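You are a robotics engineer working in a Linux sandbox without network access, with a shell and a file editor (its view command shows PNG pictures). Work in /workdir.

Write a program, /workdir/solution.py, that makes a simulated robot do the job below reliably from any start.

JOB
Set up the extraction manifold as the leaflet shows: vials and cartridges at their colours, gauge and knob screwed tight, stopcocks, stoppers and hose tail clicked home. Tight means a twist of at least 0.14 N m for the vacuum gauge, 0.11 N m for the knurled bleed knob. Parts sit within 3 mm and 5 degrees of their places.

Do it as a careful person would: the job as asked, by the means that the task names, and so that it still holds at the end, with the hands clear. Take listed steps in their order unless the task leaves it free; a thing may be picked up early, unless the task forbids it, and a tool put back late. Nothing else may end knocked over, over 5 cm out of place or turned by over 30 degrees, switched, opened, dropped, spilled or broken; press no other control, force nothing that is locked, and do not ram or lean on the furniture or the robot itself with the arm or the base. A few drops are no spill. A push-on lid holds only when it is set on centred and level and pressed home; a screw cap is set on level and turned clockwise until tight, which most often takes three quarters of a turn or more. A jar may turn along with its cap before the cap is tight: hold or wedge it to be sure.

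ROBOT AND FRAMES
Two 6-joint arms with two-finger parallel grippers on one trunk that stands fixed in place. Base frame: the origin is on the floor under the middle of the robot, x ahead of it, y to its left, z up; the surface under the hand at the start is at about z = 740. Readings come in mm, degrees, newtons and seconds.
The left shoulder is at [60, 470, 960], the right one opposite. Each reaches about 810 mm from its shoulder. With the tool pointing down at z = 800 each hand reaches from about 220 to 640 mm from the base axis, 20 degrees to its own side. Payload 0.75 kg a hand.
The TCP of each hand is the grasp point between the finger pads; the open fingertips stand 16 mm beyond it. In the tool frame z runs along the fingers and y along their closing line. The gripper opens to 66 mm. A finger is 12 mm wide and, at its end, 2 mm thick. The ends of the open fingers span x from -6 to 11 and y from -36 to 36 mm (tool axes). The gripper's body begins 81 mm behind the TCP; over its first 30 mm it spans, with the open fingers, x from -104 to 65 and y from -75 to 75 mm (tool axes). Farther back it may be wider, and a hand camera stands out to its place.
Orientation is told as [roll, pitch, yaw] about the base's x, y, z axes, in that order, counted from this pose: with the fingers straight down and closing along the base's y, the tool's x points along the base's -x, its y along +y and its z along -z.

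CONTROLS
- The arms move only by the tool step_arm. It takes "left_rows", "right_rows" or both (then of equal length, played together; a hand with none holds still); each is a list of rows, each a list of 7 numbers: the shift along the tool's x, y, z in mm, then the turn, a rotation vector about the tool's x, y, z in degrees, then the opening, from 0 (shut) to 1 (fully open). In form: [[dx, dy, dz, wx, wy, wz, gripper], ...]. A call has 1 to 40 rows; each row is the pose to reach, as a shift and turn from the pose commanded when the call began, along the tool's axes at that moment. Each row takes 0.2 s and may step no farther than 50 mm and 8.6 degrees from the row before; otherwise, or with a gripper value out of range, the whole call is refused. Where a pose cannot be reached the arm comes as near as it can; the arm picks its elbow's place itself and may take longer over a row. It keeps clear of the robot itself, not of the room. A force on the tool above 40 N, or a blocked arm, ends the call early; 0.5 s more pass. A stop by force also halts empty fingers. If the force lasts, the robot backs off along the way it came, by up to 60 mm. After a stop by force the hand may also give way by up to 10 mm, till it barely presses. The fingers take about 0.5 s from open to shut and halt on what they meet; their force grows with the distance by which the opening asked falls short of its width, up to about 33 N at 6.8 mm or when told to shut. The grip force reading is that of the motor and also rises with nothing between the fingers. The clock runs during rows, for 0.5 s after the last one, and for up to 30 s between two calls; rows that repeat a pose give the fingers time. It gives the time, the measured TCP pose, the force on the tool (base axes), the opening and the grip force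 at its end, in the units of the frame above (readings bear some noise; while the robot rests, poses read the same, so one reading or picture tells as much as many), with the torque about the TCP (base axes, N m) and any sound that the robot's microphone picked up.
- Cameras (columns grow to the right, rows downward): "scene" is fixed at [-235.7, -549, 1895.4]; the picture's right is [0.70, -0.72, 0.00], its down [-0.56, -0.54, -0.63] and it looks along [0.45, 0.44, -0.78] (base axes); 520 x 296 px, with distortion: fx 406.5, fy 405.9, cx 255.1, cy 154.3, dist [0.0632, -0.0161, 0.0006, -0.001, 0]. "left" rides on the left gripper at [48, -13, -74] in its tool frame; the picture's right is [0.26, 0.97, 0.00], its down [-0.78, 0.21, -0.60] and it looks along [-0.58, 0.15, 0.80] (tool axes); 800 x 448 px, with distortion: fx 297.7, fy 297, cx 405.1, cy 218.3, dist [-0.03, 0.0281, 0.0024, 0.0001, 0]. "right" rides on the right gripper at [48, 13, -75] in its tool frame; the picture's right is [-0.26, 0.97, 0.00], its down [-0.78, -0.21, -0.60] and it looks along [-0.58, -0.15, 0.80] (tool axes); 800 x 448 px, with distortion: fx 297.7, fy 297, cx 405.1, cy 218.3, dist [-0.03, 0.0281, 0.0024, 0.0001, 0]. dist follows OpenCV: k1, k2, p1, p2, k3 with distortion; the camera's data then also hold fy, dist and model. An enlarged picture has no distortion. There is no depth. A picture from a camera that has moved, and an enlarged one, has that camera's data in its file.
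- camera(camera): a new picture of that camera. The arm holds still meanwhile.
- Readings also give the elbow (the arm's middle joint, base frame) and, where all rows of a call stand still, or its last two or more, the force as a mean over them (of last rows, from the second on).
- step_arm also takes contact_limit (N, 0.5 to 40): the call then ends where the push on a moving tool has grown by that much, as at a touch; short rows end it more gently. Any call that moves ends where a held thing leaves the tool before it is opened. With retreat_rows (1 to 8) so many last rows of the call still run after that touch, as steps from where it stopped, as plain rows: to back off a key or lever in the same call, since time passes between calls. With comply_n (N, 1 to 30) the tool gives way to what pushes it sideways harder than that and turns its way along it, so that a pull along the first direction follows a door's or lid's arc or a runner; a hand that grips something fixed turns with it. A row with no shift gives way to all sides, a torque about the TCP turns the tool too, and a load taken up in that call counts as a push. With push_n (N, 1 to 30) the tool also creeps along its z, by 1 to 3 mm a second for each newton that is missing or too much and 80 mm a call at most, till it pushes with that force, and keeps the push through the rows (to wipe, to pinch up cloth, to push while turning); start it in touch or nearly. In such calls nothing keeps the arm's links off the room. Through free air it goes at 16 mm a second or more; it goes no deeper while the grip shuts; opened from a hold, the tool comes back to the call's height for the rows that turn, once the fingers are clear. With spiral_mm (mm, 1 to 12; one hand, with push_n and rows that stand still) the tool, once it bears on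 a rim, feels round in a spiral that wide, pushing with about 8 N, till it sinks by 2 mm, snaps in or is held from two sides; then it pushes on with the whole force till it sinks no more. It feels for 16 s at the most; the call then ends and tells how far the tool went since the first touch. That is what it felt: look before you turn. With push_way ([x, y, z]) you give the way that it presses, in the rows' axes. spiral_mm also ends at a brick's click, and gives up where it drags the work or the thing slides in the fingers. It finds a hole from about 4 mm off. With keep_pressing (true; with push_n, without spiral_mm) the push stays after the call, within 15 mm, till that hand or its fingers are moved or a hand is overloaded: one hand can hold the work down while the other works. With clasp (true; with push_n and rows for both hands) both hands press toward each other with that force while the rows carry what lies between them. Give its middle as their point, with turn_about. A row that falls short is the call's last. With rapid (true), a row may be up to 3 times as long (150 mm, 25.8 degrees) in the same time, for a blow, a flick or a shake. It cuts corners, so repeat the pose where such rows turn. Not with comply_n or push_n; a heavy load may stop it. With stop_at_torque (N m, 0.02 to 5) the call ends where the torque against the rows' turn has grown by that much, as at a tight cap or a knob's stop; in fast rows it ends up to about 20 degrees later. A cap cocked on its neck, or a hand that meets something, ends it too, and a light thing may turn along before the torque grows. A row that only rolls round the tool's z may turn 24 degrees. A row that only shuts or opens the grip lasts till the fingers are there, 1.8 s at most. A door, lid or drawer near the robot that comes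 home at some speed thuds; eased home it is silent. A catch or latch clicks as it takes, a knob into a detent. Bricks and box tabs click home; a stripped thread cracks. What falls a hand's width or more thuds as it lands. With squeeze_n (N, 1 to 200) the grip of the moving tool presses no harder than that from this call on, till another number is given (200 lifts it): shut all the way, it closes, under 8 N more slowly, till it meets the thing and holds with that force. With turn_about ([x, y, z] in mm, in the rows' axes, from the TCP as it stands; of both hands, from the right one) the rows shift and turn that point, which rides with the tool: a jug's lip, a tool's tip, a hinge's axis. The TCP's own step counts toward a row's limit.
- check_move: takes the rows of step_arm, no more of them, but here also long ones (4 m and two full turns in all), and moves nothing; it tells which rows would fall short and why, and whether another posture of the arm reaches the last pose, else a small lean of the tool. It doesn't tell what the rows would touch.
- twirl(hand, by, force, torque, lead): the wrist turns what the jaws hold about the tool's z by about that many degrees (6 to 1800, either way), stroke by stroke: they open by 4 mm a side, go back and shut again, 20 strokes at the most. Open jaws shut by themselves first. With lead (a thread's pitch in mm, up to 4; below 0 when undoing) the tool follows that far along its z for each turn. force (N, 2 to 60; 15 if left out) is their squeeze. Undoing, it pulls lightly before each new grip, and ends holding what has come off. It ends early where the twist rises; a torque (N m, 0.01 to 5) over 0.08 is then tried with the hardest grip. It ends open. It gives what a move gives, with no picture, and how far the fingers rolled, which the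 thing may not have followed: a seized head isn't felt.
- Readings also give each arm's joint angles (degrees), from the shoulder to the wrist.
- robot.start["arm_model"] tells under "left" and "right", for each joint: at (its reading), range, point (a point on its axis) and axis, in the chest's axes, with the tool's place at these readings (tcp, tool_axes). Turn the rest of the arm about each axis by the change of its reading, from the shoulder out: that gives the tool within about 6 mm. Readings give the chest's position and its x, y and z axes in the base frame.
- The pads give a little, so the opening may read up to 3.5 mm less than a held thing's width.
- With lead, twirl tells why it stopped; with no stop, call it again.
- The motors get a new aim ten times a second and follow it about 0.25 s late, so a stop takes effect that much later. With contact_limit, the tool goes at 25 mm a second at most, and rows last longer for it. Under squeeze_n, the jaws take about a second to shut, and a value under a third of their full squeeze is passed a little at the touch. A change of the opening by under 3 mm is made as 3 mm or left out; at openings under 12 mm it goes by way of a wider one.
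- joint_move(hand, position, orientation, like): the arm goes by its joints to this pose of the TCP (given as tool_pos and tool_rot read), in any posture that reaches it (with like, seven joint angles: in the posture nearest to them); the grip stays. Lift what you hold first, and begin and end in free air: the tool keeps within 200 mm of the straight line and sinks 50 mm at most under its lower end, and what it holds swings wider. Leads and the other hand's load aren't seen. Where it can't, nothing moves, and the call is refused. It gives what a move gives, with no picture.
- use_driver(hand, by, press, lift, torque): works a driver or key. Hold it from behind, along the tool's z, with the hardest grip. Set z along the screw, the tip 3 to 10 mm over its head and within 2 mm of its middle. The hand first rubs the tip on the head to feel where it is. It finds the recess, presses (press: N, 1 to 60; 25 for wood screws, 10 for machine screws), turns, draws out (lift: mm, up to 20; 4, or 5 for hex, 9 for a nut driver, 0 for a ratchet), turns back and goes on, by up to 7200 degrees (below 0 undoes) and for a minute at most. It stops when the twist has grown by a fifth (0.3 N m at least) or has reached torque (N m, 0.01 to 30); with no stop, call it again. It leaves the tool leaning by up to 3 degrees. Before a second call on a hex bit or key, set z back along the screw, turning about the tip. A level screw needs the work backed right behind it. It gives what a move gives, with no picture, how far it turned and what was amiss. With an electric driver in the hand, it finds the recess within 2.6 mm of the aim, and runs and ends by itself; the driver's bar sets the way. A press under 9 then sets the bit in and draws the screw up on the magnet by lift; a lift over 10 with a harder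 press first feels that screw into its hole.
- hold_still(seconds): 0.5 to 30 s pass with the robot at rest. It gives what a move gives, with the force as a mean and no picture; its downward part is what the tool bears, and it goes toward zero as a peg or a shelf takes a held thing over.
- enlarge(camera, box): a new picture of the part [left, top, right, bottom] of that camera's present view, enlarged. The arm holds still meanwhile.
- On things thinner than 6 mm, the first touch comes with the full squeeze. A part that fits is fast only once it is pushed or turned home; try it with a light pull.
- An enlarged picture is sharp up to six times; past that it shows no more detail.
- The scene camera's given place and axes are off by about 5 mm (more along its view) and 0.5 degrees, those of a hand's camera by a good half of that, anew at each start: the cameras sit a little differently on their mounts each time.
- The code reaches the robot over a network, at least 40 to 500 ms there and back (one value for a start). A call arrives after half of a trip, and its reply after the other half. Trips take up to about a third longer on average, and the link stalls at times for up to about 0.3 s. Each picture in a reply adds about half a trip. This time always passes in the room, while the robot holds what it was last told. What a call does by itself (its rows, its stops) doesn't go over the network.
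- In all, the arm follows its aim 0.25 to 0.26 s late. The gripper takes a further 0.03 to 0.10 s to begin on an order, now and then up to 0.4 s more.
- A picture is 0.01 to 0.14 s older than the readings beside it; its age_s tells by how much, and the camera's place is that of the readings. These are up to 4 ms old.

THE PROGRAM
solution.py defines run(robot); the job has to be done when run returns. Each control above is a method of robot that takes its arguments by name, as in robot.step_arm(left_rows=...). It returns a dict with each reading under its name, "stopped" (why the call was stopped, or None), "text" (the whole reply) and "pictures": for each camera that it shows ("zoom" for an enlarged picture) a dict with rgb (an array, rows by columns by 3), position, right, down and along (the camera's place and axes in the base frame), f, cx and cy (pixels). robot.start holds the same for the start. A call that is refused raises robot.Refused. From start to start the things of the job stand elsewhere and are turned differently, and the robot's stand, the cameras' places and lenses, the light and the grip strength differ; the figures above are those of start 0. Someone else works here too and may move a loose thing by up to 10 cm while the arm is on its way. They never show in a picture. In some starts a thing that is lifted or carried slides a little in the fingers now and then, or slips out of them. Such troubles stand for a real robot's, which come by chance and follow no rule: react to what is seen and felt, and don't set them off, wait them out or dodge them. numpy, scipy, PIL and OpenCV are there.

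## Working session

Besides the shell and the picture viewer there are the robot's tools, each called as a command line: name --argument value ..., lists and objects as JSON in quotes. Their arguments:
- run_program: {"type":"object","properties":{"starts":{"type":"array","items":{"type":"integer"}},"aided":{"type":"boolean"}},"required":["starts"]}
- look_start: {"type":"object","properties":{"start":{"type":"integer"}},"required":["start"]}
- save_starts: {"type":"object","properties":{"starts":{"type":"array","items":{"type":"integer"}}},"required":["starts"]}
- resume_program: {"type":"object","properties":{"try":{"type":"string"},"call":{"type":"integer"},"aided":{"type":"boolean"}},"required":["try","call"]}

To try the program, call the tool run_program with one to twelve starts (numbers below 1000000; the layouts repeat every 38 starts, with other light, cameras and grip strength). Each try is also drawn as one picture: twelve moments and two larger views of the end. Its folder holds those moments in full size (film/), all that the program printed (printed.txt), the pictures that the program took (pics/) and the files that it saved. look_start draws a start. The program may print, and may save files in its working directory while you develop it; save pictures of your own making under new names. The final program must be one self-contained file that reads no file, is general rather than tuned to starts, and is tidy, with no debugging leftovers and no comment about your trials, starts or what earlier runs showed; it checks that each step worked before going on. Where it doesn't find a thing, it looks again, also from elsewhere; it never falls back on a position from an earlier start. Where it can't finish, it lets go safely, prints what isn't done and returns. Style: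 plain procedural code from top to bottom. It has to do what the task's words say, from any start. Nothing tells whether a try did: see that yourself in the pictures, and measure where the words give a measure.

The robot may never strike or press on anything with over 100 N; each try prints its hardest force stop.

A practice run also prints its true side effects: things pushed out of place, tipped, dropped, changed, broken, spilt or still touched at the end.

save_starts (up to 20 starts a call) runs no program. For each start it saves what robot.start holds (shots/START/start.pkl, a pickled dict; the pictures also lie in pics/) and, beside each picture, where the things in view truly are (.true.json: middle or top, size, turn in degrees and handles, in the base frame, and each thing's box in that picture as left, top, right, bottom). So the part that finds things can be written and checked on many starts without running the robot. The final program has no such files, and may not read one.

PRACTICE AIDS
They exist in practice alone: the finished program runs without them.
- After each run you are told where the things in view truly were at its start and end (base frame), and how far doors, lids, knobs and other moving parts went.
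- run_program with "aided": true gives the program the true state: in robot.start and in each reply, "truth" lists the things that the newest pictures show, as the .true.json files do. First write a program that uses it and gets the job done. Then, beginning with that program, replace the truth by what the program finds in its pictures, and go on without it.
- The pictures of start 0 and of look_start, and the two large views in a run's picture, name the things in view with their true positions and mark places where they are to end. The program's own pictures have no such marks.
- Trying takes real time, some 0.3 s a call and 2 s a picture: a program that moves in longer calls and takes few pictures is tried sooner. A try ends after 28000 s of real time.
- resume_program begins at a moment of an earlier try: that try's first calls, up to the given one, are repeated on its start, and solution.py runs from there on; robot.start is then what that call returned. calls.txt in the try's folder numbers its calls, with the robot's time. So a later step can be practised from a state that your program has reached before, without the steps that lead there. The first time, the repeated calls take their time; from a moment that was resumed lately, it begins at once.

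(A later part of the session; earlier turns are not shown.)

```bash
cd /workdir; cat src/72_parts.py src/75_grips.py
```

```text
# ------------------------------------------------------------------ keeping track of the parts

SEARCH_ORDER = ["gauge", "knob", "cartridge", "vial", "stopcock", "stopper", "hose tail"]
ZONES = {"left": [(330, 260), (500, 300), (480, 520), (300, 720), (480, 740)],
         "right": [(300, -60), (470, 0), (620, -60), (620, -270), (460, -330), (290, -310)]}


def activate(hand):
    """Gets the other arm out of the way."""
    if norm(tool(OTHER[hand])[:3, 3] - PARKING[OTHER[hand]]) > 40:
        park(OTHER[hand])


def nearest_hand(point):
    """The hand that is at work, if it can look at the point closely; else the nearer one."""
    distance = {h: norm((point - SHOULDER[h])[:2]) - 90 * (norm(tool(h)[:3, 3] - PARKING[h]) > 40) for h in HANDS}
    return min(HANDS, key=distance.get)


def overlook(hand, spots, distances=(300, 380)):
    activate(hand)
    views = []
    for spot in spots:
        view = view_point(hand, np.array([*spot, TABLE + 30]), distances, 1.8, [v.sight for v in views[-2:]], 55, S.things, 42)
        views += [view] if view else []
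    return views


def close_views(point, count=2, zoom=3.5, but=(), distances=(170, 240), best=25):
    first = nearest_hand(point)
    for hand in (first, OTHER[first]):
        activate(hand)
        views = []
        for _ in range(count):
            view = view_point(hand, point, distances, zoom, [v.sight for v in views], 62, but, best)
            views += [view] if view else []
        if views:
            return views
    return []


def find_leaflet(views):
    """Puts the leaflet's stand among the things to keep clear of."""
    probes = [(stuff, weight, z + TABLE, points) for stuff, weight, z, points in PATTERNS["leaflet"]]
    fits = []
    for x, y, yaw, _ in vote(views, probes, np.array([[560, -300], [880, 560.]]), 5, np.arange(-130, -49, 3) * DEG, 3, 40):
        T = level(x, y, TABLE + 132.3, yaw) @ pose(LEAFLET_LEAN)
        fits.append(fit_shape(views, [camera_of(v) for v in views], SHAPES["leaflet"], T, spread(T, [25, 25, 2], [1, 1, 5]), (30, 16, 8, 4, 3), 3))
    best = max(fits, key=lambda f: f.share * f.counts.sum() ** .3)
    note("leaflet", best.share, best.counts, best.T[:3, 3], best.T[:3, 2])
    if best.share > .4:
        S.things.append(Record(kind="leaflet", T=best.T, shape=SHAPES["leaflet"]))
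    return best.share > .4


def table_top(views):
    """A map of the bench, in cells of 4 mm, that tells where the table's top is."""
    looks = (layer_map(views, "table", TABLE, BENCH[0], 4, (175, 378))[0] > .5).astype(np.uint8)
    _, labels, areas, _ = cv2.connectedComponentsWithStats(cv2.morphologyEx(looks, cv2.MORPH_OPEN, np.ones((5, 5), np.uint8)))
    large = (areas[labels, 4] > 600) & (labels > 0)
    return cv2.fillConvexPoly(0 * looks, cv2.convexHull(cv2.findNonZero(large.astype(np.uint8))), 1)


def take_fit(thing, fit):
    thing.T, thing.mode = fit.T, fit.mode
    note("seen", thing.kind, fit.mode and fit.mode.name, fit.rating, middle_of(thing).round(), round(angle_between(fit.T[:3, 2], EZ) / DEG))


def inspect(kind, point, everywhere, thing=None):
    """The fit of a part to close views of a place, or None if it isn't there; thing is the part as it was last known."""
    tall, but = HEIGHT[kind] > 50, [thing] * bool(thing)
    views = close_views(point, 2, 2.2 if tall else 3.5, but, best=52 if tall and point[2] > TABLE + 35 else 30)
    if not views:
        return None
    fits = seek_part(kind, views, point[:2] + [[-36], [36]], but, everywhere, 2)
    if thing:
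        fit = fit_part(kind, thing.T, [masked(v, things_before(v, thing)) for v in views], (5, 5, 3), (5, 5, 15))
        fit.mode, fit.rating = thing.mode, fit.rating + .02
        fits = sorted(fits + [fit], key=lambda f: -f.rating)
    note("  inspect", kind, point.round(), [(f.mode and f.mode.name, round(float(f.rating), 2)) for f in fits[:3]])
    return fits[0] if fits and fits[0].rating > .48 else None


def missing():
    kinds = sorted(RESTS, key=lambda kind: SEARCH_ORDER.index(family(kind)))
    return [kind for kind in kinds if len(known(kind)) < PART_COUNTS[kind]]


def collect_parts(views, region, sure, everywhere=False):
    """Adds the missing parts that the views show; fits that are rated under sure get a close look."""
    maps, doubtful = {}, []

    def vacant(fit):
        middle = apply(fit.T, [0, 0, HEIGHT[fit.kind] / 2])
        return fit.kind in missing() and not any(within(t, middle[:2], 3) for t in S.things if t.kind in RESTS)

    def add(fit, kind):
        S.things.append(new_thing(kind))
        take_fit(S.things[-1], fit)

    for kind in missing():
        for fit in seek_part(kind, views, region, everywhere=everywhere, tries=4 + PART_COUNTS[kind], maps=maps):
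            fit.kind = kind
            if fit.rating > sure and vacant(fit):
                add(fit, kind)
            elif fit.rating > .17:
                doubtful.append(fit)
    tried = []
    for fit in sorted(doubtful, key=lambda f: -f.rating):
        point = apply(fit.T, [0, 0, HEIGHT[fit.kind] / 2])
        earlier = [p for kind, p in tried if kind == fit.kind]
        if vacant(fit) and len(earlier) < 2 + PART_COUNTS[fit.kind] and all(norm(p - point) > 25 for p in earlier):
            tried.append((fit.kind, point))
            closer = inspect(fit.kind, point, everywhere)
            if closer:
                add(closer, fit.kind)


def search(near=None):
    """Looks for the missing parts: first near a place, then all over the bench."""
    for attempt in range(0 if near is not None else 2, 5):
        if not missing():
            return
        if attempt < 2:
            size = 130 + 110 * attempt
            spots = near[:2] + CIRCLE[S.random.integers(9)::12 - 3 * attempt] * size * .5
            views, region = overlook(nearest_hand(near), spots, (260, 340)), np.clip(near[:2] + [[-size], [size]], *BENCH)
        else:
            views = [v for h in HANDS for v in overlook(h, ZONES[h] + S.random.normal(0, 35, (len(ZONES[h]), 2)), (260, 340))]
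            region = BENCH
        collect_parts(views, region, .7, near is not None and attempt != 2)


def survey():
    """Finds all things, and learns on the way where the hands and cameras truly are."""
    find_plates()
    far_views = []
    for hand, count in (("left", 12), ("right", 10)):
        activate(hand)
        calibrate_arm(hand, count)
        S.views += overlook(hand, ZONES[hand])
        for y in (110 * SIDE[hand], 280 * SIDE[hand]):
            far_views.append(view_point(hand, np.array([700., 170 + y, 880]), (380, 480), 1, steepest=75, but=S.unknown))
    S.calibrated = True
    recalibrate()
    if find_leaflet([v for v in far_views if v]):
        S.unknown[0].shape.pop()
    S.unknown[0].shape[0] = block(700, 2000, 0, TABLE + 95, (540, 0))
    S.table_top = table_top(S.views)
    collect_parts(S.views, BENCH, .55)
    S.views = []
    search()
    if not missing():
        S.unknown[0].shape.pop(0)
        S.unknown = [t for t in S.unknown if t.shape]


# ------------------------------------------------------------------ choosing grips

# Where each thing can be held: a round piece's radius, and its lower and upper end.
HOLDS = {"carrier": [(9, 58, 94)], "cover": [(11.9, 40, 61.5)], "vial": [(14.1, 50, 92)], "cartridge": [(11.35, 22, 78)],
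         "stopcock": [(5.95, 8, 37.5)], "stopper": [(6.5, 8, 24.5)], "hose tail": [(8, .5, 14), (5, 20, 38)],
         "knob": [(12.9, 12.5, 23), (8.6, 0, 12.5)], "gauge": [(22, 15.6, 36), (7.8, 0, 15.6)]}
AZIMUTHS = pose(about(2, np.arange(24) * 15 * DEG))
SET_DOWN = {"vial": ["upright", "lying"], "cartridge": ["lying"], "stopcock": ["lying"], "stopper": ["lying"],
            "gauge": ["upright", "lying"], "knob": ["upright", "lying"], "hose tail": ["upright", "leaning"]}
KEYED = ("stopcock", "cover", "carrier")
FINGERTIP, PAD_MIDDLE = 16.5, 1.8
CLOSED_BLADE = np.array([(x, z) for z in np.arange(FINGERTIP, -40, -2.5)
                         for x in np.linspace(-2.7 - .34 * (FINGERTIP - z), 7.2 + .2 * (FINGERTIP - z), 5 + int((FINGERTIP - z) / 6))])


def pad_length(G, radius, low, high):
    """How long a stretch of a piece's axis lies between the pads when the thing has the pose G in the tool's frame."""
    x, _, z = apply(G, np.arange(low + .25, high, .5)[:, None] * EZ).T
    return .5 * ((z < FINGERTIP - .5) & (z > -12) & (x > -2.7 - .2 * (FINGERTIP - z)) & (x < 7.2 + .15 * (FINGERTIP - z))).sum()


def grips_for(kind):
    """The ways to hold a kind of thing: its poses in the tool's frame, by grip and azimuth, with their costs."""
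    name = family(kind)
    if name in S.grips:
        return S.grips[name]
    found = []
    for radius, low, high in HOLDS[name]:
        wider = Record(T=np.eye(4), shape=[p for p in SHAPES[kind] if p.solid and abs(p.points[:, :2]).max() > radius + .6])
        balls = np.vstack([hand_balls(2 * radius + 1), *[np.insert(CLOSED_BLADE, [1, 2], [y, 0], 1) for y in (-radius - .5, radius + .5)]])
        azimuths = AZIMUTHS if name in KEYED else AZIMUTHS[:1]
        for tilt in np.arange(-6, 7) * 10 if kind in PLATES else np.arange(-15, 19) * 10:
            alike = []
            for depth in (1.5, 4, 8, 14) if abs(tilt % 180 - 90) < 70 else (8,):
                for height in np.linspace(low + 3, high - 3, 2 + int(min(high - low, 36) / 7)):
                    G = shift(PAD_MIDDLE, 0, FINGERTIP - depth) @ pose(about(1, np.pi + tilt * DEG)) @ shift(0, 0, -height)
                    length = pad_length(G, radius, low, high)
                    palm = apply(G, [[0, 0, 0], [0, 0, HEIGHT[kind]]])[:, 2].min()
                    if length >= 6 and palm > -62 and all(norm(G[:3, 3] - other[:3, 3]) > 3 for other in alike):
                        alike.append(G)
                        free = clearance(apply(inv(G @ azimuths), balls[:, :3]), balls[:, 3], [wider] * bool(wider.shape), -1e3) > 1.2
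                        cost = 14 / length + 1.2 / (depth * abs(np.cos(tilt * DEG)) * .5 + depth * .5 + 1) + (radius < HOLDS[name][0][0])
                        if free.any():
                            found.append((G @ AZIMUTHS, np.where(free, cost, np.inf) + np.zeros(24), radius, tilt, height))
    S.grips[name] = Record(**dict(zip(("G", "cost", "radius", "tilt", "height"), map(np.array, zip(*found)))))
    return S.grips[name]


def opening_for(radius):
    return min(FULL_OPENING, 2 * (radius + (4 if S.cramped else 7)))


def stand_off(kind, G):
    """How far the hand must draw back from a grip to be clear of the thing."""
    ends = apply(G, [[0, 0, 0], [0, 0, HEIGHT[kind]]])[..., 2].min(-1)
    return np.clip(FINGERTIP + 12 + HOLDS[family(kind)][0][0] * np.hypot(G[..., 0, 2], G[..., 1, 2]) - ends, 32, 100)


def rate_tools(hand, T, back, opening, lift, but):
    """Costs of tool poses T (n x 4 x 4) that the hand must reach from so far back and from above; inf where it can't."""
    cost, balls, slack = np.full(len(T), np.inf), hand_balls(opening), 1. * S.cramped
    good = np.flatnonzero((balls[:, :3] @ T[:, 2, :3].T + T[:, 2, 3] - balls[:, 3:] * 1.15).min(0) > TABLE + .2 - slack)
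    good = good[leeway(backward(hand, T[good])) > 0]
    T, back = T[good], np.broadcast_to(back, len(cost))[good]
    q = joints_for(hand, np.stack([T, T @ pose(p=-back[:, None] * EZ), shift(0, 0, lift) @ T]))
    free = leeway(q).min(0)
    keep = (free > 3 * DEG) & (abs(q - q[0]).max((0, 2)) < 50 * DEG)
    good, q, free = good[keep], q[:, keep], free[keep]
    if len(good):
        fingers, body = room_at(hand, q[0], but, opening, False, True)
        keep = (fingers > -slack) & (body > 3 - slack)
        good, q, free, fingers, body = good[keep], q[:, keep], free[keep], fingers[keep], body[keep]
    if len(good):
        away = np.minimum(*[np.minimum(*room_at(hand, stop, but, opening, False, True)) for stop in q[1:]])
        stretch = np.maximum(45 * DEG - q[:, :, 2].min(0), 0) / (13 * DEG)
        cost[good] = np.where(away > 3 - 2 * slack, 3 / (fingers + 2) + 10 / (body + 1) + 8 / (abs(away) + 1) + stretch ** 2
                              + (np.maximum(14 * DEG - free, 0) / (8 * DEG)) ** 2 + (q[0, :, 3] / 2) ** 2, np.inf)
    return cost


def rate_grips(thing, poses, hand, allowed, lift=25.):
    """Costs (pose, grip, azimuth) of a hand's having the thing at the poses, with those grips that are allowed."""
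    grips = grips_for(thing.kind)
    cost = np.full((len(poses), *grips.cost.shape), np.inf)
    for radius in set(grips.radius):
        chosen = np.broadcast_to(allowed, grips.cost.shape) & (grips.radius == radius)[:, None]
        T = poses[:, None] @ inv(grips.G[chosen])
        back = np.tile(stand_off(thing.kind, grips.G[chosen]), len(poses))
        cost[:, chosen] = rate_tools(hand, T.reshape(-1, 4, 4), back, opening_for(radius), lift, [thing]).reshape(T.shape[:2])
    return cost


def place_on(plate, at, sunk, lift=25., mode=None, cost=0.):
    """A place for a thing: its pose on a plate (None: in the base frame), how deep it goes in, and from how high."""
    return Record(plate=plate, at=at, sunk=sunk, lift=lift, mode=mode, cost=cost)


def pose_at(place):
    return place.plate.T @ place.at if place.plate else place.at


def free_holes(thing):
    """The places for a thing in those holes of the tray that are empty."""
    tray = known("tray")[0]
    holes = [place_on(tray, shift(x, y, TRAY_TOP) @ mode.T, mode.sunk, 25, mode)
             for mode in RESTS[thing.kind] if mode.sunk for x, y in TRAY_HOLES]
    others = [t for t in S.things if t.kind in RESTS and t is not thing]
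    holes = [hole for hole in holes if not any(within(t, pose_at(hole)[:2, 3], 12) for t in others)]
    return sorted(holes, key=lambda hole: norm(pose_at(hole)[:3, 3] - SHOULDER["left"]))


def free_spots(thing, count):
    """Some places for a thing on bare spots of the table and the tray."""
    spots = S.random.uniform(*BENCH, (6000, 2))
    ring = spots[:, None] + np.r_[[[0, 0]], CIRCLE[::3], CIRCLE[::6] / 2] * (HEIGHT[thing.kind] / 2 + 16)
    tray = known("tray")[0]
    on_tray = within(tray, ring, -2).all(1)
    floor = np.where(on_tray, tray.T[2, 3] + TRAY_TOP, TABLE)
    level_ground = look_up(S.table_top, (spots[:, None] + CIRCLE[::4] * (HEIGHT[thing.kind] / 2 + 30) - BENCH[0]) / 4, 0).all(1)
    X = np.concatenate([ring, np.broadcast_to(floor[:, None, None] + 5, (*ring.shape[:2], 1))], 2)
    room = clearance(X, 0, obstacles(thing), 0)
    apart = np.max([norm(spots - SHOULDER[h][:2]) for h in HANDS], 0)
    good = np.flatnonzero((on_tray | level_ground) & (room > 4))
    good = good[np.argsort(apart[good] + S.random.uniform(0, 160, len(good)))[:count]]
    modes = [m for m in RESTS[thing.kind] if m.name in SET_DOWN[family(thing.kind)]]
    return [place_on(None, level(*spots[k], floor[k], S.random.uniform(0, 2 * np.pi)) @ mode.T, 0, 25, mode,
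                     (mode.name != "upright") * 2 + on_tray[k] * 1.5)
            for k in good for mode in [modes[S.random.integers(len(modes))]]]


def plan(thing, goal):
    """The next move on a thing's way to its goal; if there is none, with the fingers opened less and less room to spare."""
    for S.cramped in (False, True):
        move = best_move(thing, goal)
        if move:
            return move
    raise Trouble(f"no grip for the {thing.kind}")


def best_move(thing, goal):
    """The hand, its grip, and the place to take a thing to next."""
    grips, keyed = grips_for(thing.kind), thing.kind in KEYED
    tilt = grips.tilt[:, None]
    setting = np.where(abs(tilt) <= 70, (tilt / 45) ** 2 + .5 * (tilt < 0), np.inf)

    def any_way_round(cost):
        return cost if keyed else cost.min(-1, keepdims=True)

    take = {h: grips.cost + rate_grips(thing, thing.T[None], h, np.isfinite(grips.cost))[0] for h in HANDS}
    deliver = {h: setting + any_way_round(rate_grips(thing, pose_at(goal)[None], h, np.isfinite(setting), goal.lift)[0]) for h in HANDS}
    for hand, G in thing.tried:
        take[hand] += 2 * np.exp(-(norm(gap(G, grips.G)[..., 3:]) / .4) ** 2)
    moves = [(cost.min(), h, cost, goal) for h in HANDS for cost in [take[h] + deliver[h]]]
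    if not all(np.isfinite(list(costs.values())).any() for costs in (take, deliver)):
        note("no grip", thing.kind, np.min(list(take.values())), np.min(list(deliver.values())))
        return None

    def by_way_of(stops):
        poses = np.array([pose_at(stop) for stop in stops])
        tools = {h: rate_grips(thing, poses, h, np.isfinite(np.minimum(take[h], deliver[h])).any(1, keepdims=True)) for h in HANDS}
        for k, stop in enumerate(stops):
            for a in range(24 if keyed and stop.plate else 1):
                there = {h: np.roll(tools[h][k], a, -1) for h in HANDS}
                rest = min(30 + norm(poses[k, :2, 3] - pose_at(goal)[:2, 3]) / 50, *[(grips.cost + deliver[h] + there[h]).min() for h in HANDS])
                for h in HANDS:
                    cost = take[h] + any_way_round(there[h]) + (setting if stop.plate else 0)
                    yield cost.min() + stop.cost + rest + 1, h, cost, Record(**{**vars(stop), "at": stop.at @ AZIMUTHS[a]})

    for worth, count in ((9, 0), (16, 20), (24, 60)) if thing.kind in RESTS else ():
        if min(m[0] for m in moves) > worth:
            stops = free_spots(thing, count) if count else free_holes(thing)[:3] + [Record(**{**vars(goal), "cost": 2})] * keyed
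            moves += by_way_of(stops) if stops else []
    total, hand, cost, place = min(moves, key=lambda m: m[0])
    if not np.isfinite(total):
        return None
    k, a = np.unravel_index(cost.argmin(), cost.shape)
    note("plan", thing.kind, hand, "tilt", grips.tilt[k], "height", grips.height[k], "grip", grips.cost[k, a], "take", take[hand][k, a], "total", total,
         "direct", min(m[0] for m in moves[:2]), place is not goal and (place.mode and place.mode.name, pose_at(place)[:3, 3].round()))
    return Record(hand=hand, G=grips.G[k, a], radius=grips.radius[k], place=place)
```

```bash
cd /workdir; cat src/80_handle.py
```

```text
# ------------------------------------------------------------------ taking and putting

WEIGHT = {"carrier": .15, "cover": .25, "gauge": .1, "vial": .03}
SNAPPING = ("hose tail", "stopper", "stopcock")
ASIDES = lattice(10, 10, 21, 21)


def outline(thing):
    return apply(thing.T, np.vstack([p.points[::3] for p in thing.shape]))


def move_plate(plate, T):
    """Gives a plate a new pose, along with all that rides on it."""
    change = T @ inv(plate.T)
    for thing in [plate] + [t for t in obstacles(*S.unknown, plate) if t.T[2, 3] > plate.T[2, 3] + 2 and within(plate, t.T[:2, 3], 0)]:
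        thing.T = change @ thing.T


def things_before(view, thing):
    """The things that may hide a thing in a view."""
    eye = camera_of(view)[:3, 3]
    if thing.kind in PLATES:
        return [t for t in S.things if t.kind in RESTS or t.kind == "cover" and t.T[2, 3] > thing.T[2, 3] + 50]
    return [t for t in S.things if t.kind in RESTS and t is not thing and norm(middle_of(t) - eye) < norm(middle_of(thing) - eye)]


def refit_plate(view, plate):
    """Corrects a plate's pose from one view; tells whether it is there."""
    view, camera = masked(view, things_before(view, plate)), camera_of(view)
    start = level(*plate.T[:2, 3], plate.stay.height, yaw_of(plate.T)) if plate.T[2, 2] > np.cos(1.5 * DEG) else plate.T
    first = np.clip(4 * view.f / norm(middle_of(plate) - camera[:3, 3]), 6, 40)
    fit = fit_shape([view], [camera], plate.shape, start, spread(start, [3, 3, 1.2], [.3, .3, 1.5]), np.geomspace(first, 2, 5))
    note("  plate", plate.kind, fit.share, fit.counts[0], gap(plate.T, fit.T) * [1, 1, 1, 57, 57, 57],
         "sd", np.sqrt(np.diag(np.linalg.inv(fit.firmness + 1e-3 * np.eye(6))))[[0, 1, 2, 5]] * [1, 1, 1, 57])
    there = fit.share > .55 and fit.counts[0] > 40
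    if there:
        move_plate(plate, fit.T)
    return there


def refit(hand, thing):
    """Looks at a thing from where the hand stands and corrects its pose; tells whether it is there."""
    view = take_view(hand, outline(thing), 3.2)
    if thing.kind in PLATES:
        return refit_plate(view, thing)
    fit = fit_part(thing.kind, thing.T, [masked(view, things_before(view, thing))], (5, 5, .7), (2, 2, 8))
    note("  refit", thing.kind, fit.rating, fit.share, fit.counts[0], fit.T[:3, 3] - thing.T[:3, 3], gap(thing.T, fit.T)[3:] / DEG, fit.T[2])
    if fit.rating > .45:
        thing.T = fit.T
    return fit.rating > .45


def check_grip(hand):
    """Looks how the held thing sits in the fingers; tells whether it was seen."""
    held = S.held[hand]
    view = take_view(hand, outline(held.thing), 4)
    fits = []
    for slide, lean in ((2, 0), (6, 0), (5, 14), (5, -14), (5, 30), (5, -30)):
        start = shift(PAD_MIDDLE, 0, 10) @ pose(about(1, lean * DEG)) @ shift(-PAD_MIDDLE, 0, -10) @ held.grip
        slack = spread(start, [slide, .3, slide], [.7, 1.5 * slide, .7], apply(inv(start), [PAD_MIDDLE, 0, 10]))
        slack[5, 5] += (4 * DEG) ** 2
        fits.append(fit_shape([view], [mount(hand)], held.thing.shape, start, slack, np.geomspace(min(slide * view.f / 48, 60), 2, 6)))
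        if fits[-1].share > .72:
            break
    fit = max(fits, key=lambda f: f.share + .06 * (f is fits[0]))
    note("  grip", held.thing.kind, len(fits), fit.share, fit.counts[0], fit.T[:3, 3] - held.grip[:3, 3], turn_vector(fit.T[:3, :3] @ held.grip[:3, :3].T) / DEG)
    if fit.share > .48:
        held.grip, held.thing.T = fit.T, tool(hand) @ fit.T
    return fit.share > .48


def centred(G):
    """The pose that a round thing takes in the tool's frame when the fingers close on it."""
    axis, nearest = G[:3, 2], G[:3, 3] + G[:3, 2] * dot(G[:3, 2], [PAD_MIDDLE, 0, 10] - G[:3, 3])
    return shift(*nearest * [1, 0, 1]) @ pose(swing(axis, axis * [1, 0, 1])) @ shift(*-nearest) @ G


def gripping(hand, radius):
    return abs(S.width[hand] + 1.3 - 2 * radius) < 3.6


def reach_for(thing, move):
    """Brings the open fingers round a thing, after a last look at it."""
    hand, back, believed = move.hand, stand_off(thing.kind, move.G), thing.T
    activate(hand)
    travel(hand, joints_for(hand, thing.T @ inv(move.G) @ shift(0, 0, -back)), opening_for(move.radius))
    if not refit(hand, thing):
        raise Trouble(f"the {thing.kind} is not where it was")
    T = thing.T @ inv(move.G)
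    if norm(gap(believed @ inv(move.G), T)[:3]) > 4:
        if not np.isfinite(rate_tools(hand, T[None], back, opening_for(move.radius), 25, [thing])[0]):
            raise Trouble(f"the {thing.kind} needs another grip")
    glide(hand, T @ shift(0, 0, 8 - back))
    arrive(hand, T, EZ[None] * 10, .9)


def take(thing, move):
    """Grips a thing and lifts it."""
    hand = move.hand
    thing.tried.append((hand, move.G))
    reach_for(thing, move)
    grip = centred(inv(tool(hand)) @ thing.T)
    reply = set_fingers(hand, 0, squeeze_n=200)
    note("  closed", S.width[hand], "of", 2 * move.radius, reply[hand + "_grasp_force"])
    if not gripping(hand, move.radius):
        raise Trouble(f"the fingers missed the {thing.kind}")
    S.held[hand] = Record(thing=thing, grip=grip, planned=move.G, radius=move.radius)
    S.load[hand], thing.turned = WEIGHT.get(family(thing.kind), 0.), 0.
    glide(hand, shift(0, 0, 25) @ tool(hand), 7)
    if not gripping(hand, move.radius):
        raise Trouble(f"the {thing.kind} slipped out")
    check_grip(hand)


def let_go(hand):
    """Opens the fingers and draws the hand back."""
    held = S.held[hand]
    ease(hand)
    S.held[hand], S.load[hand] = None, 0.
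    set_fingers(hand, opening_for(held.radius))
    resync(hand)
    glide(hand, tool(hand) @ shift(0, 0, -stand_off(held.thing.kind, held.grip)))


def rate_turns(hand, place):
    """The turns about its own axis with which the held thing can be brought to a place, and their costs."""
    held = S.held[hand]
    turns = AZIMUTHS[:1] if held.thing.kind in KEYED else AZIMUTHS
    for grip in (held.grip, held.planned):
        cost = rate_tools(hand, pose_at(place) @ turns @ inv(grip), stand_off(held.thing.kind, grip),
                          opening_for(held.radius), place.lift, [held.thing])
        off = gap(inv(held.grip), inv(held.planned))
        if np.isfinite(cost).any() or norm(off[:3]) > 5 or norm(off[3:]) > 10 * DEG:
            break
    return turns, cost


def look_over(hand, place):
    """Looks at the held thing and at the plate below it from one spot, so that the camera's errors cancel."""
    held = S.held[hand]
    if not check_grip(hand) and not gripping(hand, held.radius):
        raise Trouble(f"the {held.thing.kind} slipped out")
    if place.plate and held.thing.kind in RESTS:
        mouth = pose_at(place)[:3, 3] + EZ * place.sunk
        if not any(refit_plate(take_view(hand, mouth, zoom), place.plate) for zoom in (1.5, 1)):
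            raise Trouble(f"the {place.plate.kind} is not where it was")


def next_aside(hand, misses):
    """The likeliest offset of a hole from where it was seen, given the offsets at which it was missed."""
    held = S.held[hand]
    sight = unit(held.thing.T[:3, 3] - (tool(hand) @ mount(hand))[:3, 3])[:2]
    likely = np.exp(-.5 * dot(ASIDES @ np.linalg.inv(np.eye(2) * 1.3 + 4 * np.outer(sight, sight)), ASIDES))
    for miss in misses:
        likely *= 1 - .93 * np.exp(-(norm(ASIDES - miss) / 1.3) ** 4)
    return ASIDES[(likely @ (norm(ASIDES - ASIDES[:, None]) < 1.1)).argmax()]


def lean(hand, T, force, point):
    reply = bear_down(hand, T, force, point)
    if S.held[hand] and not gripping(hand, S.held[hand].radius):
        raise Trouble(f"the {S.held[hand].thing.kind} slipped out")
    return reply


def sink(hand, seat, lowest):
    """Lowers the held thing to so far above its seat, bearing down where it sticks; gives the height that it reaches."""
    held, force = S.held[hand], 0
    height = held.thing.T[2, 3] - seat[2, 3]
    while height > lowest + .8 and force < 12:
        before, reach = height, .5 if force else min(7, height - lowest + .5)
        reply = lean(hand, shift(0, 0, height - reach) @ seat @ inv(held.grip), force, held.grip[:3, 3])
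        height = held.thing.T[2, 3] - seat[2, 3]
        note("  sink", force, held.thing.T[:3, 3] - seat[:3, 3], reply[hand + "_contact_force"], S.width[hand])
        if reply["stopped"]:
            break
        force = 0 if before - height > (2 if force else reach * .6) else force + 5
    return height


def press(hand, point, forces):
    """Presses down harder and harder, till a snap is heard or the hand gives way; tells whether it snapped."""
    T = tool(hand)
    for force in forces:
        if "snap" in S.heard:
            break
        reply = lean(hand, T, force, point)
        note("  press", force, apply(tool(hand), point) - apply(T, point), reply[hand + "_contact_force"], S.width[hand])
        if reply["stopped"] or norm(apply(tool(hand), point) - apply(T, point)) > 4:
            break
    return "snap" in S.heard


def put(hand, place):
    """Brings the held thing over a place and lowers it in, feeling for the hole where it misses."""
    held, kind = S.held[hand], S.held[hand].thing.kind
    turns, cost = rate_turns(hand, place)
    note("  turn", cost.min())
    if not np.isfinite(cost).any():
        raise Trouble(f"the {kind} sits badly in the fingers")
    feet = np.c_[oblong(210, 80), np.zeros(4)] if kind in PLATES else np.zeros((1, 3))
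    shallow = 0 < place.sunk < 5  # too shallow to tell by sight: the rim is felt first
    misses, mouth, aside, scale = [], place.sunk, np.zeros(2), 1.5 if kind in PLATES else 1

    def seat(height=0.):
        return shift(*aside, height) @ pose_at(place) @ turns[cost.argmin()]

    travel(hand, joints_for(hand, seat(place.lift) @ inv(held.grip)))
    for attempt in range(12):
        if attempt % 4 == 0 or kind in PLATES:
            if place.lift > place.sunk + 26 or attempt:
                glide(hand, seat(place.sunk + 12) @ inv(held.grip), 16)
            resync(hand)
            look_over(hand, place)
        feeling = shallow and attempt % 4 == 0
        aside = unit(tool(hand)[:2, 1]) * 4.5 if feeling else next_aside(hand, misses) * scale
        glide(hand, seat(place.sunk + 8) @ inv(held.grip))
        arrive(hand, seat(place.sunk + 3.5) @ inv(held.grip), apply(held.grip, feet), .7 * scale if place.plate and not feeling else 2)
        landing, S.heard = (held.thing.T - pose_at(place))[:2, 3], ""
        height = sink(hand, seat(), max(place.sunk - 5, -3 * shallow))
        if feeling:
            mouth = np.clip(height, place.sunk - 2, place.sunk + 3)
        elif height < mouth - 2.3 or place.sunk == 0:
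            if place.sunk > 30:
                aside = np.zeros(2)
                glide(hand, seat(7) @ inv(held.grip), 9, learn=False)
            if kind == "carrier" and place.plate:
                check_grip(hand)
                refit_plate(take_view(hand, outline(place.plate), 1), place.plate)
                arrive(hand, seat(3.5) @ inv(held.grip), apply(held.grip, feet), 1.)
            if place.sunk > 5:
                height = sink(hand, seat(), 2 if kind in SNAPPING else 0)
            if height < 4.5:
                return
        note("  missed", height, landing)
        misses.append(landing / scale)
        ease(hand)
        glide(hand, shift(0, 0, seat(place.sunk + 6)[2, 3] - held.thing.T[2, 3]) @ tool(hand), 6, learn=False)
    raise Trouble(f"the {kind} does not go into its place")


def tamp(thing):
    """Presses on a part's top with the shut fingertips; tells whether it snapped."""
    tilts = np.repeat(np.arange(-3, 7) * 10, 24)
    tips = np.c_[PAD_MIDDLE + 4.5 * np.sign(tilts), 0 * tilts, FINGERTIP + 0 * tilts]
    G = pose(about(1, np.pi + tilts * DEG), tips) @ shift(0, 0, -HEIGHT[thing.kind] - 4) @ np.tile(AZIMUTHS, (10, 1, 1))
    costs = {h: rate_tools(h, thing.T @ inv(G), 32, opening_for(4), 25, [thing]) + (tilts / 20) ** 2 for h in HANDS}
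    hand = min(HANDS, key=lambda h: costs[h].min())
    k = costs[hand].argmin()
    note("tamp", hand, tilts[k], costs[hand][k])
    if not np.isfinite(costs[hand][k]):
        return False
    reach_for(thing, Record(hand=hand, G=G[k], radius=4))
    set_fingers(hand, 0, squeeze_n=200)
    bear_down(hand, shift(0, 0, -6) @ tool(hand), 0, tips[k])
    snapped = press(hand, tips[k], (6, 15, 21, 26, 31))
    ease(hand)
    glide(hand, shift(0, 0, 8) @ tool(hand) @ shift(0, 0, -28), learn=False)
    set_fingers(hand, opening_for(4))
    return snapped


# ------------------------------------------------------------------ screwing

THREADS = {"knob": Record(pitch=1.25, turns=6, twist=.19), "gauge": Record(pitch=1.5, turns=3, twist=.23)}


def plan_stroke(thing):
    """The hand and grip that give a part the longest clockwise turn in comfort, and that turn in steps of 15 degrees."""
    grips = grips_for(thing.kind)
    allowed = np.isfinite(grips.cost) & (abs(grips.tilt) <= 60)[:, None] & (grips.cost < grips.cost.min() + 1)
    strokes = []
    for hand in HANDS:
        cost = grips.cost + rate_grips(thing, thing.T[None], hand, allowed)[0] + ((grips.tilt / 30) ** 2 + (grips.tilt != 0))[:, None]
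        for tried, G in thing.tried:
            cost += 2 * (tried == hand) * np.exp(-(norm(gap(G, grips.G)[..., 3:]) / .4) ** 2)
        q = np.nan_to_num(backward(hand, thing.T @ inv(grips.G)))
        onward = np.where(abs(np.roll(q, -1, 1) - q).max(-1) < 40 * DEG, np.maximum(cost, np.roll(cost, -1, 1)), np.inf)
        for steps in range(1, 13):
            total = np.max([np.roll(onward, -n, 1) for n in range(steps)], 0) + 24 / steps
            k, a = np.unravel_index(total.argmin(), total.shape)
            G = shift(-PAD_MIDDLE * (grips.tilt[k] == 0), 0, 0) @ grips.G[k, a]
            strokes.append(Record(cost=total[k, a], hand=hand, G=G, radius=grips.radius[k], angle=steps * 15 * DEG, tilt=grips.tilt[k]))
    stroke = min(strokes, key=lambda s: s.cost)
    note("stroke", thing.kind, stroke.hand, stroke.cost, stroke.angle / DEG, stroke.tilt)
    if not np.isfinite(stroke.cost):
        raise Trouble(f"no way to turn the {thing.kind}")
    return stroke


def screw(thing):
    """Turns a part down its stud, stroke by stroke, till it has twice refused the twist that makes it tight."""
    thread, chamber = THREADS[thing.kind], known("chamber")[0]
    length = 2 * np.pi * thread.turns

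    def follow_thread():
        left = max(0., length - thing.turned) / (2 * np.pi) * thread.pitch
        thing.T = level(*thing.T[:2, 3], chamber.T[2, 3] + BLOCK_TOP + left, 0)

    def arc(first, last):
        return joints_for(hand, thing.T @ level(0, 0, 0, -np.linspace(first, last, 3 + int(abs(last - first) / DEG / 6))) @ inv(stroke.G))

    follow_thread()
    stroke = plan_stroke(thing)
    hand, refusals = stroke.hand, 0
    thing.tried.append((hand, stroke.G))
    reach_for(thing, stroke)
    follow_thread()
    while thing.turned < 1.7 * length:
        set_fingers(hand, 0, squeeze_n=200)
        if not gripping(hand, stroke.radius):
            raise Trouble(f"the fingers missed the {thing.kind}")
        pace = 2.5 if refusals else 4 if thing.turned + stroke.angle > length - 20 * DEG else 7.5
        reply = follow(hand, arc(0, stroke.angle), 42, pace, 1, learn=False, stop_at_torque=thread.twist)
        angle = (-yaw_of(tool(hand) @ stroke.G) + .5) % (2 * np.pi) - .5
        note("  stroke", angle / DEG, thing.turned / DEG, reply["stopped"] and "STOP", reply[hand + "_torque"], reply[hand + "_contact_force"], (tool(hand) @ stroke.G)[:3, 3] - thing.T[:3, 3])
        refused = "torque" in (reply["stopped"] or "")
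        refusals = refusals + 1 if refused and angle < 15 * DEG else int(refused)
        thing.turned += angle
        set_fingers(hand, opening_for(stroke.radius))
        resync(hand)
        if refusals >= (2 if thing.turned > length - 30 * DEG else 5):
            break
        follow_thread()
        if not refit(hand, thing):
            raise Trouble(f"the {thing.kind} is no longer on its stud")
        follow_thread()
        follow(hand, arc(angle, 0), 42, 8)
    glide(hand, tool(hand) @ shift(0, 0, -stand_off(thing.kind, stroke.G)))
    follow_thread()
    if refusals < 2:
        thing.turned = length
        raise Trouble(f"the {thing.kind} does not get tight")
```

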